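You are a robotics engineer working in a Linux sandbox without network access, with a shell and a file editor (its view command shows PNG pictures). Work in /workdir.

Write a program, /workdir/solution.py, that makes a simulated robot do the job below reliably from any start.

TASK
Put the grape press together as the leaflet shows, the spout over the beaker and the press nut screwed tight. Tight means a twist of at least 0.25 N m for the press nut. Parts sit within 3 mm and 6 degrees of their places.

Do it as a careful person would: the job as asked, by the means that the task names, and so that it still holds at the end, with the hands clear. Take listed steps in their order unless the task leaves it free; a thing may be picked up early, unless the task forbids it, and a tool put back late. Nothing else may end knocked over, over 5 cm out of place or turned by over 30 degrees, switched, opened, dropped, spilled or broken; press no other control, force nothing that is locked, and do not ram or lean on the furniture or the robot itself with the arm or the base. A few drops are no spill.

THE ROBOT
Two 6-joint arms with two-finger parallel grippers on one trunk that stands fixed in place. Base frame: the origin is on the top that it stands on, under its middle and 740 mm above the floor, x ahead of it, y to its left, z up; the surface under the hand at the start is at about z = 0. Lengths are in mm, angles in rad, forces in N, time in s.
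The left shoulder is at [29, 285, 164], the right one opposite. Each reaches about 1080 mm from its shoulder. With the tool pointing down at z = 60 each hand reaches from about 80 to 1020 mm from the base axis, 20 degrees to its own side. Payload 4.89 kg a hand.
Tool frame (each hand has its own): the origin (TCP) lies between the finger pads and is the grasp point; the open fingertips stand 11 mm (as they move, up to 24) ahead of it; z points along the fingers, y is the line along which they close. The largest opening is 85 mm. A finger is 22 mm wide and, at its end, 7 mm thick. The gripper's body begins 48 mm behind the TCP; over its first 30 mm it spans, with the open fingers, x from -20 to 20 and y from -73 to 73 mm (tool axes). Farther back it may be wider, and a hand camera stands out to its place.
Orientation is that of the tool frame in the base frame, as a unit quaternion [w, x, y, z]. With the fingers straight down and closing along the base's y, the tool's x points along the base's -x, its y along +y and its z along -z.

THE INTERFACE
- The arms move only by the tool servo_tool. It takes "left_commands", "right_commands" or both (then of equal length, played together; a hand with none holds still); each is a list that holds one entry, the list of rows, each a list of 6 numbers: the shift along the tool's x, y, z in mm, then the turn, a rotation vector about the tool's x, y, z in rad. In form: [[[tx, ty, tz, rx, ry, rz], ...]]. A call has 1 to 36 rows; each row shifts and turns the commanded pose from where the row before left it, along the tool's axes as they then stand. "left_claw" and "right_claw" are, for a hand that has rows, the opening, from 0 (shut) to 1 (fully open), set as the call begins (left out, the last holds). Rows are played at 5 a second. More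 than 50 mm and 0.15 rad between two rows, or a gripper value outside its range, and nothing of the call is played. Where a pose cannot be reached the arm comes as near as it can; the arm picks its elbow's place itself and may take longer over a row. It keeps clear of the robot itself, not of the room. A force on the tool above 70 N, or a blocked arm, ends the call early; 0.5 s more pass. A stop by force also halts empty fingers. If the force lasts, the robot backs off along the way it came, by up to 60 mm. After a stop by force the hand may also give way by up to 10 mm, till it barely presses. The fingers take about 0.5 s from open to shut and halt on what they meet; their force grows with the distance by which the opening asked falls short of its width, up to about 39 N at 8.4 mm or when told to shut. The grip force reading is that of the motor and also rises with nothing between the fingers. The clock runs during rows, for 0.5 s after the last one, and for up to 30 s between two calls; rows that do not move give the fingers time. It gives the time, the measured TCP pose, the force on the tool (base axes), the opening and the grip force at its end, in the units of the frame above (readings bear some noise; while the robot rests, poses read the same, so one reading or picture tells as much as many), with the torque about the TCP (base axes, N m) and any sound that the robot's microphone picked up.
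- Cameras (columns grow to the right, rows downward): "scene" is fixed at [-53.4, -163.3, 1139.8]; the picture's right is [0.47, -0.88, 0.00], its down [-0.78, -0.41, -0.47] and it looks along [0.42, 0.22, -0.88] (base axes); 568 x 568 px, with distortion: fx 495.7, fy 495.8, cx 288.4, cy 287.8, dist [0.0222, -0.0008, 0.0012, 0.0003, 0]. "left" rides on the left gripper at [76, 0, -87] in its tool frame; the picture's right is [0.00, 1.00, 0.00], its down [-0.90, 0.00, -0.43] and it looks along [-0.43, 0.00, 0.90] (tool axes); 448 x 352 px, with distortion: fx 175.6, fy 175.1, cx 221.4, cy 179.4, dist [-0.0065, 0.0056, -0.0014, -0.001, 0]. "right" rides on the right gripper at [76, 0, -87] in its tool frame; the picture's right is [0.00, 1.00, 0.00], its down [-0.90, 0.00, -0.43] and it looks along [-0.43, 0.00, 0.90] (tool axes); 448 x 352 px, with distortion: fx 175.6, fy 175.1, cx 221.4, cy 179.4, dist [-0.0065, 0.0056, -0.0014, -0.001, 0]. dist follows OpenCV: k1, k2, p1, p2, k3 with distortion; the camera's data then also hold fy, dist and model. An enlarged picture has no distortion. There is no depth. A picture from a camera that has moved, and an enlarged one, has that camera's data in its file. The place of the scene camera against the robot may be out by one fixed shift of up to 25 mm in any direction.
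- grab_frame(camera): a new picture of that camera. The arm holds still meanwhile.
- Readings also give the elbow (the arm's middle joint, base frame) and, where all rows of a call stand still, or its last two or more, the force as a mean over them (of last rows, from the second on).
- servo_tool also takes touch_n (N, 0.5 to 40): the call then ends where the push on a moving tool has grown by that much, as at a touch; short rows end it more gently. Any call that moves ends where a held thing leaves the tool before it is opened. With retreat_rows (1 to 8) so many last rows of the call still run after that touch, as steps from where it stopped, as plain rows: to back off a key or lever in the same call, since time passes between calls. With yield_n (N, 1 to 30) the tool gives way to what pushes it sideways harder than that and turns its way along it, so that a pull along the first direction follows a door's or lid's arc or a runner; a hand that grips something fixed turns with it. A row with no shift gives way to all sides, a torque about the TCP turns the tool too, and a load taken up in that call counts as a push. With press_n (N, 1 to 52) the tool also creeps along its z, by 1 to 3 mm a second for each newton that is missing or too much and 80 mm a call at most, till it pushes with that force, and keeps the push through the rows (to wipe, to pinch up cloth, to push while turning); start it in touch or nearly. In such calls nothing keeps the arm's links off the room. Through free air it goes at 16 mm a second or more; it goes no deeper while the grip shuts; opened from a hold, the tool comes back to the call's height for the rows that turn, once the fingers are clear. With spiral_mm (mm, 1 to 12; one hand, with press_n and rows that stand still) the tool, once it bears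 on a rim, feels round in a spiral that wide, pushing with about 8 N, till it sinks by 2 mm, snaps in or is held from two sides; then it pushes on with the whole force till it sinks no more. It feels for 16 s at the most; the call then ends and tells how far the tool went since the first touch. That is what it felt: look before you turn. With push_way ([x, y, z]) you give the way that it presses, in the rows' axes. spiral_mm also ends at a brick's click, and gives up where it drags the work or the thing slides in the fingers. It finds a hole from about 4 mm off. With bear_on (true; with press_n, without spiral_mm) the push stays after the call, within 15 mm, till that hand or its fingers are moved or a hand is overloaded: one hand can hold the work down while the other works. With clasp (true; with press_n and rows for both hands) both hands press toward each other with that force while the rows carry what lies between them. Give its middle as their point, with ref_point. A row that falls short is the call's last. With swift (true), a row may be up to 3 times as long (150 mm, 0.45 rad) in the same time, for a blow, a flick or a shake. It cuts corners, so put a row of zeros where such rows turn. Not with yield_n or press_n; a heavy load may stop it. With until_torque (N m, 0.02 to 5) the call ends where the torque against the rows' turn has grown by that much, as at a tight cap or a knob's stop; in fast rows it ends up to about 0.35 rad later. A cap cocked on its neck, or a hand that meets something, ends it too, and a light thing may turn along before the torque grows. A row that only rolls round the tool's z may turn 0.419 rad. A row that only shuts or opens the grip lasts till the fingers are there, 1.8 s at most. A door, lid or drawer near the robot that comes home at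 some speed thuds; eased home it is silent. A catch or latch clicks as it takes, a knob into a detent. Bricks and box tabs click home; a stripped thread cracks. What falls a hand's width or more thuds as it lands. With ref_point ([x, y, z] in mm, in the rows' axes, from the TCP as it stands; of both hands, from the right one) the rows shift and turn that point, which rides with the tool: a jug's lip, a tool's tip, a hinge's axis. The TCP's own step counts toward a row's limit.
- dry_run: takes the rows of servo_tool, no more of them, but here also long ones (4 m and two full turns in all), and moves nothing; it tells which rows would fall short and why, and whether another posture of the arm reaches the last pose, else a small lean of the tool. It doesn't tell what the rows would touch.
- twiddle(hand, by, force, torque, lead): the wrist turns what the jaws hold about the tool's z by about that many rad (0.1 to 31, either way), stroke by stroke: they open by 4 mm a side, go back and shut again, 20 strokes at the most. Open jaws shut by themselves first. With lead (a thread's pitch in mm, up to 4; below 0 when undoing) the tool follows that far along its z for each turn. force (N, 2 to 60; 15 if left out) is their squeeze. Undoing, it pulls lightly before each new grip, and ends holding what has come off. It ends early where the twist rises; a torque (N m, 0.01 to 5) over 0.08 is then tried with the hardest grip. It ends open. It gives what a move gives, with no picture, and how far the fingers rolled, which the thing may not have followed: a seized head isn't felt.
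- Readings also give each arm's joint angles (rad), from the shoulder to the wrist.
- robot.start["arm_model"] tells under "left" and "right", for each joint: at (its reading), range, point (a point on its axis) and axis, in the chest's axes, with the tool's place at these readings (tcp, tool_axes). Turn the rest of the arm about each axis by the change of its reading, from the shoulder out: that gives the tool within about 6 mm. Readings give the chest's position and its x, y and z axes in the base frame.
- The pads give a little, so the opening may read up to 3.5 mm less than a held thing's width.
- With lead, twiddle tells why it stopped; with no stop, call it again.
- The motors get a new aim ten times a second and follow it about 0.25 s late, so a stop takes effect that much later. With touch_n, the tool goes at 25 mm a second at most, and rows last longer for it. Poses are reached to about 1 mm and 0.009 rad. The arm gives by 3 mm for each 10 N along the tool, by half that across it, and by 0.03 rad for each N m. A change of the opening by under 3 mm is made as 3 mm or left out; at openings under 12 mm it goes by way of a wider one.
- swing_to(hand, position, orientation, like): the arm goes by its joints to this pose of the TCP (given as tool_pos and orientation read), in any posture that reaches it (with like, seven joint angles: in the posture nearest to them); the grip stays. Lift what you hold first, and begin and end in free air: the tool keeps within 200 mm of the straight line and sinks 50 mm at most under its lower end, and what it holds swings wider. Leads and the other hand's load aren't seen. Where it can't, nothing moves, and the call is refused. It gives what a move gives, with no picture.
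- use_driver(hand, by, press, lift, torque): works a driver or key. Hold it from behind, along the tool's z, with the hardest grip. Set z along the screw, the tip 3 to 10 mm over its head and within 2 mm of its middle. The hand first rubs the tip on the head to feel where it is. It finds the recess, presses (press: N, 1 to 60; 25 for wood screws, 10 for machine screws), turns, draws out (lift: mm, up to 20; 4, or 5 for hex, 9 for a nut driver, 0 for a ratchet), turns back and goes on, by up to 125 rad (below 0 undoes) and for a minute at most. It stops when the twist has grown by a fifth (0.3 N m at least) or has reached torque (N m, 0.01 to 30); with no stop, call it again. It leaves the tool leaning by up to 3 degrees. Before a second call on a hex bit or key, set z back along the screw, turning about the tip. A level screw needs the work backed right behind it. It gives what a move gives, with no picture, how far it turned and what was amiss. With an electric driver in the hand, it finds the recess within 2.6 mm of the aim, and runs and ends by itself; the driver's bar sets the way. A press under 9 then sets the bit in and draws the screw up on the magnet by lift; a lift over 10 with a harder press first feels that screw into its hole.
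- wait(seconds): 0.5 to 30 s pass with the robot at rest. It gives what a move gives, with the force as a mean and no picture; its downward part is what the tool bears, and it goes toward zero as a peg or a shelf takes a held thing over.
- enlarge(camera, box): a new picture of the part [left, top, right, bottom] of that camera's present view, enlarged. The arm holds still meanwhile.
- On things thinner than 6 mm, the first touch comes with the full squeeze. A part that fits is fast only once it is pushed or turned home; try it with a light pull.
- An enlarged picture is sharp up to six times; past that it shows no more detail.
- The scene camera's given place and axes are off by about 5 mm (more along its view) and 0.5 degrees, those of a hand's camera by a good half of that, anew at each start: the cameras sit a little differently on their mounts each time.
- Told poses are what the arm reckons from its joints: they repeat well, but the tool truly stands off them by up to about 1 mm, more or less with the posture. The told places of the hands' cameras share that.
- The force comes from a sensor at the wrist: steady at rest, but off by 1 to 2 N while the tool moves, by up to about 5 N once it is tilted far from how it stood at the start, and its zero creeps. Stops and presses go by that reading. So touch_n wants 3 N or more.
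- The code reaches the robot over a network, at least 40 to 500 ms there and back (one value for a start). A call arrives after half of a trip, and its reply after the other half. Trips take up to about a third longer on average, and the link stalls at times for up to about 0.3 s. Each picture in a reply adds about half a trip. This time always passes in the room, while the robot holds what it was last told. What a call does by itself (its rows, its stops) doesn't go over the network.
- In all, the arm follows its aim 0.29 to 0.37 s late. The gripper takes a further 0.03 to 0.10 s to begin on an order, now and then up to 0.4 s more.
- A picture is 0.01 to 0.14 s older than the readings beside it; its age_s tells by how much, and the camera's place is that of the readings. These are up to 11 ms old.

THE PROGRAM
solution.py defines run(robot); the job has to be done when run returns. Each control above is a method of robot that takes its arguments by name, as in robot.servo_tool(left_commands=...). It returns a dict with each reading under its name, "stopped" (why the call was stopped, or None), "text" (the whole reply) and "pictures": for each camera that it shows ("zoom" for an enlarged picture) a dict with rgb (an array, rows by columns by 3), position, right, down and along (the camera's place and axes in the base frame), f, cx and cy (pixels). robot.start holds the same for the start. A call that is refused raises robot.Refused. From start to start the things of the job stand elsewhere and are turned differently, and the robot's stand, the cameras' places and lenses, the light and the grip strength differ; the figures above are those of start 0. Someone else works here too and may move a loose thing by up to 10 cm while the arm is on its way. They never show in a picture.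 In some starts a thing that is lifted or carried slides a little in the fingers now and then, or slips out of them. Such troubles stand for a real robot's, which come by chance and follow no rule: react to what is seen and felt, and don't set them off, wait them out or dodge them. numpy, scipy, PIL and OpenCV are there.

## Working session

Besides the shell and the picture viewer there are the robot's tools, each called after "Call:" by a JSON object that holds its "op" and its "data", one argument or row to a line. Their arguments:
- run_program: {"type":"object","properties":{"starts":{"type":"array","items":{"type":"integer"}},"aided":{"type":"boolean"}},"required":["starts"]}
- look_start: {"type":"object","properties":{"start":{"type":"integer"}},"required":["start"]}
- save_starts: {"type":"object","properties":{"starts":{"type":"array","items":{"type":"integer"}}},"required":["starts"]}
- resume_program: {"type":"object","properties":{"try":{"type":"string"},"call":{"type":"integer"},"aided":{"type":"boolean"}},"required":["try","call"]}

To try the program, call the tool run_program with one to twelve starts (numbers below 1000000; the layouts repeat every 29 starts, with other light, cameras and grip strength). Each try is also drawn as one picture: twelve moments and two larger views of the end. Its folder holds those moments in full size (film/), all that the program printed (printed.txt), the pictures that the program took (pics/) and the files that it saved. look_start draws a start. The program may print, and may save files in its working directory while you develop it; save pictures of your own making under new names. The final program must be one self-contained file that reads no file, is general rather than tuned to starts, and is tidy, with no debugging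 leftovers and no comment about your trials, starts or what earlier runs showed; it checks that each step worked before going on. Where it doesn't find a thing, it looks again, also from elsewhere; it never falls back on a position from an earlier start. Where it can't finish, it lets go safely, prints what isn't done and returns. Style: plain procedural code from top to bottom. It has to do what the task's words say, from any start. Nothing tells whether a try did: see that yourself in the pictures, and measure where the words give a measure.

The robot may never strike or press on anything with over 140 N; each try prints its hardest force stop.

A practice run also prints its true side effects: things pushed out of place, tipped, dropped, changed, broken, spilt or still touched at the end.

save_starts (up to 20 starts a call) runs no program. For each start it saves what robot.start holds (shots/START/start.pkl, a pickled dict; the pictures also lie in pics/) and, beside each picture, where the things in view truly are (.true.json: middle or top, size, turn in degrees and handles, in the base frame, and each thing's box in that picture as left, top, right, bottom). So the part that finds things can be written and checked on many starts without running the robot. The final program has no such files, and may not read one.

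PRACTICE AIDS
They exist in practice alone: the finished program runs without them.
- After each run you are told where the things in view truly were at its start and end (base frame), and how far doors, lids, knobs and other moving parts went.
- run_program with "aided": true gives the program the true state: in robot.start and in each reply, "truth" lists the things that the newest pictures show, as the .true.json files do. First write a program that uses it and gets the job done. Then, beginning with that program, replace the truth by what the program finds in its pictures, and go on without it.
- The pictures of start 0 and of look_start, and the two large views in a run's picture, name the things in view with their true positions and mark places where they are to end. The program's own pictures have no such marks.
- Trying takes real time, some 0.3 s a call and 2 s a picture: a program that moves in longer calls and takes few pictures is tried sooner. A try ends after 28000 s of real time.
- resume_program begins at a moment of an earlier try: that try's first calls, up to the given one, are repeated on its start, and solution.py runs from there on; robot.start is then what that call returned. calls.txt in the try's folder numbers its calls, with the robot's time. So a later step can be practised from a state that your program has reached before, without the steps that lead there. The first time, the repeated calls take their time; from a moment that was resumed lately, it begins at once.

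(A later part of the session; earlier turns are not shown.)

```bash
cd /workdir; ls; wc -l src/*.py
```

```text
build.py
my
pics
runs
shots
solution.py
src
src_031
src_033
src_035
src_036
src_039
src_040
src_041
start0
   215 src/a_head.py
   320 src/b_motion.py
   500 src/c_vision.py
   360 src/d_look.py
   615 src/e_job.py
   120 src/z_dev.py
  2130 total
```

```bash
cd /workdir; cat src/a_head.py src/b_motion.py
```

```text
"""Puts the grape press together as its leaflet shows.

Order: beaker, juice pan, strainer disc, ten staves, top hoop, pressing plate,
two spacer blocks, thrust washer, press nut.

The hand cameras are first calibrated on the press stand. Each part is then found
by its colour, measured by fitting its edges, gripped, measured again in the
fingers, lowered until it is felt to sit, and checked in a new picture.

Lengths are in mm and angles in rad. Poses are 4 x 4 matrices in the base frame.
"""
import itertools

import cv2
import numpy as np
from scipy.spatial.transform import Rotation

# The hands.
HANDS = ("left", "right")
DOWN = np.diag([-1.0, 1.0, -1.0, 1.0])
CAMERA_PLACE = np.array([76.0, 0.0, -87.0])
CAMERA_AXES = np.array([[0.0, 1.0, 0.0], [-0.9028, 0.0, -0.43], [-0.43, 0.0, 0.9028]]).T
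FULL_OPENING = 85.0
UPPER_ARM, FOREARM, WRIST_LENGTH, WRIST_STEP, WRIST_OFFSET = 425.0, 392.0, 242.0, 100.0, 127.0
STILL = [0.0] * 6
PARK = (600.0, 340.0, 440.0)
VIEW_HEIGHT, HOVER, RUN_UP = 295.0, 50.0, 6.0
PALM_LIMIT = 179.0
MOST_STRAIN = 1.3
# The foot of each arm has a collar of this radius and top, under which a flat part can lie.
COLLAR_RADIUS, COLLAR_TOP = 104.0, 80.0

# Up to this x the hands would be close to the robot's mast.
MAST_REACH = 110.0
# Beyond this x stand the leaflet and other things, which are taken to be this high.
WORK_DEPTH, UNKNOWN_TOP = 490.0, 235.0
# The y at which a wall is taken to stand until the table's edge has been seen.
NEAREST_WALL = 560.0

# The stand: its frame is on the table under the spindle, the beaker's recess at -x.
MAT_TOP, BOARD_TOP, PLATFORM_TOP, SPINDLE_TOP = 14.0, 19.0, 73.0, 225.0
BOARD_MIDDLE = (-40.25, 0.0, BOARD_TOP)
RECESS_X, RECESS_FLOOR = -125.5, 16.0
PAN_RADIUS, SOCKET_RADIUS, SOCKET_FLOOR = 78.0, 52.2, 78.5
SOCKET_ANGLES = np.radians(np.arange(0, 360, 36))
STAVE_SIZE, CHAMFER = np.array([26.0, 9.0, 100.0]), 1.5
SPOUT = [(x, y, 20) for x in (86, 92, 98, 103) for y in (-7, 0, 7)]
NUT_BAR = [(x, 0, 16) for x in (-53, -40, -27, 27, 40, 53)]
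RACK_TOP = 32.0
RACK_PLACES = [(x, y) for y in (-27.5, 27.5) for x in (-112.0, -56.0, 0.0, 56.0, 112.0)]

# Outlines (radius, height) of the round parts, each standing on its foot.
OUTLINES = {
    "beaker": [(0, 0), (26, 3), (26, 42.5), (23.6, 42.5), (23.6, 3.8), (0, 3.8)],
    "pan": [(6.5, 0), (77.2, 0), (78.1, 24.5), (74.7, 24.7), (75, 4), (13, 4.5), (13, 8.6), (6.5, 8.7)],
    "strainer": [(6.7, 0), (42, 0), (42, 3), (12, 3), (12, 17), (6.7, 17)],
    "hoop": [(61.4, 0.5), (64, 0.5), (64, 18), (47.3, 18), (47.6, 16), (58, 15)],
    "plate": [(6.7, 0), (42, 1.5), (42, 13.8), (22, 13.8), (16, 14), (16, 54.8), (6.7, 54.9)],
    "block": [(6.7, 0), (24.9, 1.5), (24.9, 20.4), (23.5, 22), (6.7, 22)],
    "washer": [(6.7, 0), (20, 1), (20, 4.9), (6.7, 4.9)],
    "nut": [(6.3, 0), (16, 0), (16, 3.5), (14, 3.5), (14, 23.7), (6.3, 23.7)],
    "stand": [(0, 67), (60, 67), (60, 73), (6, 73), (6, 221), (4, 225), (0, 225)],
}

# Colours as log(red / green), log(blue / green) and log(green), each with its spread,
# taken from the mean of the mat's and the table's.
COLOURS = {
    "mat": ((-0.19, 0.16, -0.07), (0.08, 0.08, 0.6)),
    "table": ((0.19, -0.16, 0.07), (0.06, 0.07, 0.6)),
    "red": ((1.0, -0.07, -0.8), (0.35, 0.15, 0.7)),
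    "brass": ((0.33, -0.82, 0.15), (0.13, 0.2, 0.7)),
    "iron": ((0.06, 0.04, -0.65), (0.08, 0.08, 0.3)),
    "steel": ((0.08, 0.0, 0.4), (0.07, 0.07, 0.6)),
    "enamel": ((0.06, -0.01, 0.0), (0.07, 0.07, 0.6)),
    "blue": ((-0.1, 0.5, -0.4), (0.13, 0.25, 0.6)),
    "oak": ((0.36, -0.39, 0.0), (0.08, 0.09, 0.5)),
    "shaded oak": ((0.42, -0.42, -0.8), (0.06, 0.1, 0.3)),
    "birch": ((0.26, -0.35, 0.35), (0.06, 0.08, 0.3)),
    "walnut": ((0.39, -0.19, -0.7), (0.1, 0.08, 0.35)),
    "hole": ((0.1, 0.0, -2.0), (0.4, 0.4, 0.7)),
}

# How each thing looks from above: the score of a plain sighting, the height that it is sought at, and
# rings (colour, inner radius, outer radius, height) that have that colour or, with "not", lack it.
LOOKS = {
    "stand": (0.1, 73, [("iron", 15, 52, 73), ("oak", 72, 90, 19)]),
    "beaker": (0.08, 58, [("enamel", 0, 19, 58), ("blue", 21, 28, 58), ("not enamel", 45, 60, 30)]),
    "pan": (0.45, 30, [("red", 15, 72, 30), ("not red", 88, 100, 30)]),
    "strainer": (0.45, 25, [("steel", 16, 38, 17), ("not steel", 48, 58, 17), ("not steel", 0, 5, 31)]),
    "hoop": (0.4, 30, [("iron", 50, 62, 30), ("not iron", 0, 38, 20), ("not iron", 74, 84, 20)]),
    "plate": (0.35, 30, [("birch", 26, 39, 28), ("not birch", 0, 15, 40), ("not birch", 50, 60, 20)]),
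    "block": (0.06, 32, [("walnut", 9, 21, 32), ("hole", 0, 6, 32), ("not walnut", 36, 46, 25)]),
    "washer": (0.25, 25, [("brass", 9, 17, 25), ("not brass", 25, 32, 25)]),
    "nut": (0.2, 36, [("red", 8, 14, 36), ("not red", 24, 40, 30), ("not red", 0, 4, 36)]),
}

# The same for the parts that look quite different once they have fallen on their side.
FALLEN_LOOKS = {
    "beaker": (0.3, 40, [("steel", 0, 18, 45), ("not steel", 34, 44, 30)]),
    "plate": (0.35, 40, [("birch", 0, 16, 45), ("not birch", 50, 60, 30)]),
    "block": (0.4, 40, [("walnut", 0, 10, 45), ("not walnut", 36, 46, 30)]),
}

# Boxes, each given by two corners, that belong to a thing besides its outline.
BOXES = {
    "stand": [((-176, -95, 0), (95, 95, BOARD_TOP)), ((-91, -20, 94), (-85, 20, 94))],
    "pan": [((76, -12, 24), (106, 12, 24))],
    "nut": [((-62, -8, 8), (62, 8, 24))],
    "stave": [((-13, -4.5, 0), (13, 4.5, 100))],
    "bars": [((-135, y - 12, 0), (135, y + 12, 18)) for y in (-27.5, 27.5)],
}

# The turns about its axis (in degrees) with which a part is the same, and those with which it goes on its seat.
AROUND = range(0, 360, 15)
SAME_TURNS = {"pan": (0,), "stave": (0, 180), "nut": (0, 180)}
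SEAT_TURNS = {"pan": (0,), "stave": (0, 180), "hoop": range(18, 360, 36)}
REVERSIBLE = ("stave", "block", "washer")

# How much wider than a part the fingers come to it, and how much wider they leave it.
LEEWAY = {"beaker": (16, 10), "pan": (10, 9), "strainer": (14, 8), "stave": (11, 5), "hoop": (12, 7),
          "plate": (14, 6), "block": (14, 6), "washer": (14, 8), "nut": (14, 10)}

# What it costs to bring the hand within these margins beside and above other things.
MARGINS = ((2, -2, 20.0), (6, 2, 2.0), (12, 6, 1.0), (20, 12, 0.5))
MAP_CORNER, MAP_SIZE, MAP_CELL = (-100.0, -800.0), (450, 800), 2.0

# The radius and the height of each part.
SIZES = {"beaker": (27, 47), "pan": (106, 26), "strainer": (42, 17), "stave": (14, 100), "hoop": (64, 18),
         "plate": (42, 55), "block": (25, 22), "washer": (20, 5), "nut": (62, 24)}

# The heights of the parts' feet on the stand; that of the nut is where its thread takes.
SEAT_HEIGHTS = {"pan": 73.5, "strainer": 82.5, "hoop": 164.0, "plate": 100.0, "block": 155.0, "washer": 199.0,
                "nut": 215.0}
NUT_TIGHT_HEIGHT, NUT_TWIST = 203.5, 0.45

STEPS = [("stand", 0), ("beaker", 0), ("pan", 0), ("strainer", 0), *[("stave", k) for k in range(10)], ("hoop", 0),
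         ("plate", 0), ("block", 0), ("block", 1), ("washer", 0), ("nut", 0)]

# What a step may run into: a failed check, or a picture that cannot be worked on.
TROUBLES = (RuntimeError, ValueError, cv2.error)

STATE = {}


# ---------------------------------------------------------------- poses

def shift(x=0.0, y=0.0, z=0.0):
    pose = np.eye(4)
    pose[:3, 3] = x, y, z
    return pose


def turn(x=0.0, y=0.0, z=0.0):
    pose = np.eye(4)
    pose[:3, :3] = cv2.Rodrigues(np.array([x, y, z], float))[0]
    return pose


def turned_about(pose, point, vector):
    return shift(*point) @ turn(*vector) @ shift(*-np.asarray(point)) @ pose


def turn_of(pose):
    return Rotation.from_matrix(pose[:3, :3]).as_rotvec()


def place_of(pose):
    return pose[:3, 3].copy()


def moved(pose, points):
    return np.asarray(points, float) @ pose[:3, :3].T + pose[:3, 3]


def inverse(pose):
    return np.linalg.inv(pose)


def length(vector):
    return float(np.linalg.norm(vector))


def unit(vector):
    return np.asarray(vector, float) / length(vector)


def heading_of(pose):
    return float(np.arctan2(pose[1, 0], pose[0, 0]))


def tilt_of(pose):
    return float(np.arccos(np.clip(pose[2, 2], -1, 1)))


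def apart(pose, other):
    return length(place_of(pose) - place_of(other))


def angle_between(pose, other):
    return length(turn_of(inverse(pose) @ other))


def circle(radius, height, count):
    angles = (np.arange(count) + 0.5) * 2 * np.pi / count
    points = np.stack([radius * np.cos(angles), radius * np.sin(angles), np.full(count, float(height))], 1)
    return points, np.stack([-np.sin(angles), np.cos(angles), np.zeros(count)], 1)


def segment(start, end, spacing=4.0):
    start, end = np.array(start, float), np.array(end, float)
    count = max(3, int(length(end - start) / spacing))
    points = start + np.outer((np.arange(count) + 0.5) / count, end - start)
    return points, np.tile((end - start) / length(end - start), (count, 1))


# ---------------------------------------------------------------- the arms

def call(control, **arguments):
    """Uses one of the robot's controls; a refusal counts as a trouble."""
    try:
        return getattr(STATE["robot"], control)(**arguments)
    except STATE["robot"].Refused as refusal:
        raise RuntimeError(f"{control} was refused: {refusal}") from refusal


def tool_pose(hand):
    w, x, y, z = STATE["reply"][hand + "_orientation"]
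    pose = shift(*STATE["reply"][hand + "_tool_pos"])
    pose[:3, :3] = Rotation.from_quat([x, y, z, w]).as_matrix()
    return pose


def opening_of(hand):
    return float(STATE["reply"][hand + "_gripper_width"])


def force_on(hand):
    return np.array(STATE["reply"][hand + "_wrist_force"], float)


def other_hand(hand):
    return "right" if hand == "left" else "left"


def side_of(hand):
    return 1.0 if hand == "left" else -1.0


def wrist_of(hand, place, pointing):
    """The middle of the wrist, the axis of its second joint, the end of the forearm and the arm's heading."""
    middle = place - WRIST_LENGTH * pointing
    offset = (middle - STATE["shoulder"][hand])[:2]
    heading = np.arctan2(offset[1], offset[0]) + side_of(hand) * np.arcsin(min(1.0, WRIST_OFFSET / length(offset)))
    across = np.array([-np.sin(heading), np.cos(heading), 0.0])
    axis = unit(np.cross(pointing, across))
    return middle, axis, middle - WRIST_STEP * axis + side_of(hand) * WRIST_OFFSET * across, heading


def roll_of(hand, pose):
    """The angle of the last joint at this pose of the tool."""
    axis = wrist_of(hand, place_of(pose), pose[:3, 2])[1]
    return float(np.arctan2(-pose[:3, 0] @ np.cross(pose[:3, 2], axis), -pose[:3, 0] @ axis))


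def tool_at(hand, place, pointing=(0.0, 0.0, -1.0), roll=0.0):
    pose, z = shift(*place), unit(pointing)
    axis = wrist_of(hand, place_of(pose), z)[1]
    x = -np.cos(roll) * axis - np.sin(roll) * np.cross(z, axis)
    pose[:3, :3] = np.stack([x, np.cross(z, x), z], 1)
    return pose


def leftmost(hand, pose):
    """The largest y that the arm takes up at this pose of the tool, with a little to spare."""
    middle, _, forearm, heading = wrist_of(hand, place_of(pose), pose[:3, 2])
    span = forearm - STATE["shoulder"][hand]
    out = span[:2] @ [np.cos(heading), np.sin(heading)]
    reach = np.clip(np.hypot(out, span[2]), 50, UPPER_ARM + FOREARM - 1)
    lean = np.arctan2(out, span[2]) - np.arccos((UPPER_ARM ** 2 + reach ** 2 - FOREARM ** 2) / (2 * UPPER_ARM * reach))
    elbow = STATE["shoulder"][hand][1] + UPPER_ARM * np.sin(lean) * np.sin(heading)
    return max(pose[1, 3] + 85, moved(pose, CAMERA_PLACE)[1] + 40, middle[1] + 75, forearm[1] + 75, elbow + 72)


def strain(hand, pose):
    """0 where the arm is at ease; up to MOST_STRAIN near its ends, folded up, or near the wall or the other arm."""
    middle, _, forearm, heading = wrist_of(hand, place_of(pose), pose[:3, 2])
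    span = forearm - STATE["shoulder"][hand]
    out = span[:2] @ [np.cos(heading), np.sin(heading)]
    return max(0.0, (230 - length(span)) / 60, (length(span) - 760) / 45, (110 - out) / 70,
               (abs(roll_of(hand, pose)) - 2.5) / 0.35, MOST_STRAIN + (leftmost(hand, pose) - STATE["wall"]) / 50,
               (350 - length((middle - STATE["shoulder"][other_hand(hand)])[:2])) / 60)


def blend(hand, start, end, count):
    """So many poses in even steps after start up to end, the last joint keeping within its range."""
    first, last = (np.r_[place_of(pose), pose[:3, 2], roll_of(hand, pose)] for pose in (start, end))
    return [tool_at(hand, each[:3], each[3:6], each[6]) for each in np.linspace(first, last, count + 1)[1:]]


def rows_through(hand, poses, step, swing=0.13):
    """Rows that lead from where the tool is through these poses."""
    rows, here = [], tool_pose(hand)
    for there in poses:
        count = 1 + int(max(apart(here, there) / step, abs(roll_of(hand, there) - roll_of(hand, here)) / swing))
        while True:
            path = [here, *blend(hand, here, there, count)]
            steps = [inverse(before) @ after for before, after in zip(path, path[1:])]
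            if max(length(turn_of(each)) for each in steps) <= 1.1 * swing or count > 200:
                break
            count += 1 + count // 8
        rows += [[float(value) for value in (*place_of(each), *turn_of(each))] for each in steps]
        here = there
    return rows


def play(hand, rows, opening=None, **options):
    """Plays rows; tells why they were stopped, or None."""
    if opening is not None:
        options[hand + "_claw"] = float(np.clip(opening / FULL_OPENING, 0, 1))
    for first in range(0, len(rows), 36):
        STATE["reply"] = call("servo_tool", **{hand + "_commands": [rows[first:first + 36]]}, **options)
        if STATE["reply"]["stopped"]:
            break
    return STATE["reply"]["stopped"]


def go(hand, *poses, step=40.0, opening=None):
    """Moves through free air, and warily on a way down among things. Where the arm falls short, it goes back."""
    way = [tool_pose(hand), *poses]
    wary = len(poses) == 1 and poses[0][2, 3] < min(way[0][2, 3] - 5, VIEW_HEIGHT - 10)
    stopped = play(hand, rows_through(hand, poses, step) + [STILL], opening, **({"touch_n": 10.0} if wary else {}))
    if stopped:
        raise RuntimeError(f"the {hand} hand was {stopped}")
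    corners = np.array([place_of(pose) for pose in way])
    away = np.linalg.norm(corners - place_of(tool_pose(hand)), axis=1)
    if away[-1] > 8:
        stretch = np.argmin(away[:-1] + away[1:] - np.linalg.norm(np.diff(corners, axis=0), axis=1))
        play(hand, rows_through(hand, way[stretch::-1], step))
        raise RuntimeError(f"the {hand} hand cannot reach that far")


def settle(hand, pose):
    """Moves to a pose close by, and corrects what is left over."""
    for _ in range(3):
        if apart(tool_pose(hand), pose) < 0.6 and angle_between(tool_pose(hand), pose) < 0.006:
            break
        go(hand, pose, step=15.0)


def feel(hand, pose, step, force):
    """Moves slowly toward a pose; tells whether something was touched on the way."""
    return play(hand, rows_through(hand, [pose], step), touch_n=force) is not None


def set_opening(hand, opening):
    play(hand, [STILL], opening)


def in_reach(hand, poses):
    """Whether the tool can go through these poses with the arm clear of the wall."""
    way = [tool_pose(hand), *poses]
    between = [pose for start, end in zip(way, poses) for pose in blend(hand, start, end, 1 + int(apart(start, end) / 50))]
    if max(leftmost(hand, pose) for pose in between) > max(STATE["wall"], leftmost(hand, way[0])) + 3:
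        return False
    for step in (50.0, 80.0, 130.0, 200.0, 400.0):
        rows = rows_through(hand, poses, step, step / 400)
        if len(rows) <= 36:
            break
    try:
        return "short" not in call("dry_run", **{hand + "_commands": [rows]})["text"]
    except RuntimeError:
        return False


# ---------------------------------------------------------------- keeping clear

def box_points(low, high, spacing):
    """Points that cover the surface of a box."""
    spans = [np.linspace(a, b, 1 + int(np.ceil((b - a) / spacing))) for a, b in zip(low, high)]
    points = np.stack(np.meshgrid(*spans), -1).reshape(-1, 3)
    return points[((points == low) | (points == high)).any(1)]


def revolved(outline, spacing):
    """Points that cover the surface of a round thing."""
    rings = [ring for a, b in zip(outline, outline[1:]) for ring in np.linspace(a, b, 2 + int(length(np.subtract(a, b)) / spacing))]
    return np.vstack([circle(radius, height, 1 + int(2 * np.pi * radius / spacing))[0] for radius, height in rings])


BODIES = {name: np.vstack([box_points(*box, MAP_CELL) for box in BOXES.get(name, [])]
                          + ([revolved(OUTLINES[name], MAP_CELL)] if name in OUTLINES else []))
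          for name in {**OUTLINES, **BOXES}}
BODIES["collar"] = revolved([(0, COLLAR_TOP), (COLLAR_RADIUS, COLLAR_TOP)], MAP_CELL)
WRIST_BALL = revolved([(0, -60), (42, -42), (60, 0)], 12.0)
GRIPPER_BODY = np.vstack([box_points((-20, -68, -80), (20, 68, -48), 10), box_points((-55, -17, -118), (-30, 17, -80), 10),
                          box_points((62, -24, -115), (97, 24, -82), 10), revolved([(40, -100), (40, -160)], 12.0)])


def fingertip(opening):
    """How far the fingertips stand ahead of the TCP."""
    return float(np.interp(opening, [0, 26, 38, 51, 68, 85], [24, 24, 23, 21, 17, 11]))


def finger_points(opening):
    half, tip = opening / 2, fingertip(opening)
    finger = np.vstack([box_points((-11, half, -20), (11, half + 13, tip - 6), 5),
                        box_points((-11, half, tip), (11, half + 7, tip), 4),
                        box_points((-19, half, -45), (19, min(73, half + 33), -22), 8)])
    return np.vstack([finger, finger * [1, -1, 1]])


def hand_points(hand, pose, held):
    """Points that fill the wrist, the gripper and what it holds (fingers, load) at a pose of the tool."""
    middle, axis, forearm, _ = wrist_of(hand, place_of(pose), pose[:3, 2])
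    wrist = [WRIST_BALL + centre for centre in (middle, middle - WRIST_STEP * axis, forearm)]
    return np.vstack([*wrist, moved(pose, GRIPPER_BODY) - [0, 0, 6], moved(pose, held)])


def fitted_parts(stand):
    """The stand at this pose and what is on it already, as (name, pose)."""
    return [("stand", stand)] + [(name, stand @ seat) for name, seat in STATE["fitted"]]


def middle_of(name, pose):
    return moved(pose, (0, 0, SIZES[name][1] / 2))


def end_for_end(name, pose):
    return pose @ shift(z=SIZES[name][1]) @ turn(x=np.pi)


def same_thing(thing, other):
    """Whether two things, each as (name, pose), are sightings of one part."""
    limit = 12 if "stave" in (thing[0], other[0]) else 45 if thing[0] == other[0] else 28
    return length(middle_of(*thing) - middle_of(*other)) < limit


def loose_things(without=None):
    """The parts that lie about, the rack and the feet of the arms, as (name, pose), but for one such part."""
    things = [(name, shift(z=6) @ pose) for _, name, pose in STATE["loose"]]
    things += [("stave", pose) for pose in STATE["staves"] + STATE["strays"]]
    things = [thing for thing in things if without is None or not same_thing(thing, without)]
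    things += [("collar", shift(*shoulder[:2])) for shoulder in STATE["shoulder"].values()]
    return things + ([] if STATE["rack"] is None else [("bars", STATE["rack"])])


def cells(points):
    return tuple(np.clip((points[:, :2] - MAP_CORNER) / MAP_CELL, 0, np.subtract(MAP_SIZE, 1)).astype(int).T)


def height_map(things):
    heights = np.full(MAP_SIZE, -100.0, np.float32)
    for name, pose in things:
        points = moved(pose, BODIES[name])
        np.maximum.at(heights, cells(points), points[:, 2].astype(np.float32))
    return heights


def ground_map(level):
    """The heights of the mats, and this level around them."""
    heights = np.full(MAP_SIZE, min(level, MAT_TOP), np.float32)
    for corners in STATE["mats"].values():
        cv2.fillConvexPoly(heights, np.transpose(cells(corners)[::-1]).astype(np.int32), MAT_TOP)
    return heights


def widened(heights, margin):
    size = 1 + 2 * int(margin / MAP_CELL)
    return cv2.dilate(heights, cv2.getStructuringElement(cv2.MORPH_ELLIPSE, (size, size)))


def margin_maps(heights, ground):
    """For each of MARGINS, the heights that the hand should stay above, with the cost of not doing so."""
    return [(np.maximum(widened(heights, beside) + above, ground + above if above <= 2 else -100), cost)
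            for beside, above, cost in MARGINS]


def arch_over(levels):
    """The indices of the corners of the lowest arch over these levels."""
    corners = []
    for index, level in enumerate(levels):
        while len(corners) > 1:
            if levels[corners[-1]] > np.interp(corners[-1], [corners[-2], index], [levels[corners[-2]], level]) + 1:
                break
            corners.pop()
        corners.append(index)
    return corners


def route(hand, start, end, load=None):
    """Poses that lead over the things on the table; load is a held part's name and its pose in the tool frame.

    Where the elbow would swing into the wall, the way bows out ahead.
    """
    def level_for(pose):
        points = hand_points(hand, pose, held)
        tops = np.maximum(heights[cells(points)], UNKNOWN_TOP * (points[:, 0] > depth))
        sag = 0.15 * np.linalg.norm(points[:, :2] - pose[:2, 3], axis=1)
        return pose[2, 3] + (tops + 20 + sag - points[:, 2]).max()

    known = hand in STATE["stand"]
    heights = height_map(fitted_parts(STATE["stand"][hand]) + loose_things() if known else [])
    heights = np.maximum(widened(heights, 30), 100 if known else 280)
    held = np.vstack([finger_points(FULL_OPENING), *([moved(load[1], BODIES[load[0]][::7])] if load else [])])
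    depth = max(WORK_DEPTH, start[0, 3] + 20) if load else WORK_DEPTH
    swing = abs(roll_of(hand, end) - roll_of(hand, start)) + length(end[:3, 2] - start[:3, 2])
    line = [start, *blend(hand, start, end, 1 + int(max(length((end - start)[:2, 3]) / 20, 8 * swing)))]
    ways = []
    for bow in (0, 40, 80, 120):
        poses = [shift(bow * np.sin(angle)) @ pose for angle, pose in zip(np.linspace(0, np.pi, len(line)), line)]
        levels = [level_for(pose) for pose in poses]
        levels[0], levels[-1] = max(levels[0], start[2, 3]), max(levels[-1], end[2, 3])
        corners = arch_over(levels)
        arch = np.interp(range(len(poses)), corners, np.take(levels, corners))
        poses = [shift(z=level - pose[2, 3]) @ pose for level, pose in zip(arch, poses)]
        reaches = [leftmost(hand, pose) for pose in poses]
        excess = max(0.0, max(reaches) - max(STATE["wall"] - 15, reaches[0], reaches[-1]))
        ways.append((excess + bow / 20, [pose for at, pose in enumerate(poses) if at in corners or (bow and at % 3 == 0)]))
        if excess < 2:
            break
    return min(ways, key=lambda way: way[0])[1] + [end]


def travel(hand, end, opening=None):
    """Goes up, across and down, with a halt before and after the way across."""
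    poses = route(hand, tool_pose(hand), end, STATE["load"])
    for leg in (poses[:1], poses[1:-1], poses[-1:]):
        if len(leg) > 1 or apart(leg[0], tool_pose(hand)) > 4 or angle_between(leg[0], tool_pose(hand)) > 0.015:
            go(hand, *leg, opening=opening)


def park(hand):
    place = (PARK[0], side_of(hand) * PARK[1], PARK[2])
    if apart(tool_pose(hand), shift(*place)) > 10:
        travel(hand, tool_at(hand, place), opening=FULL_OPENING)
```

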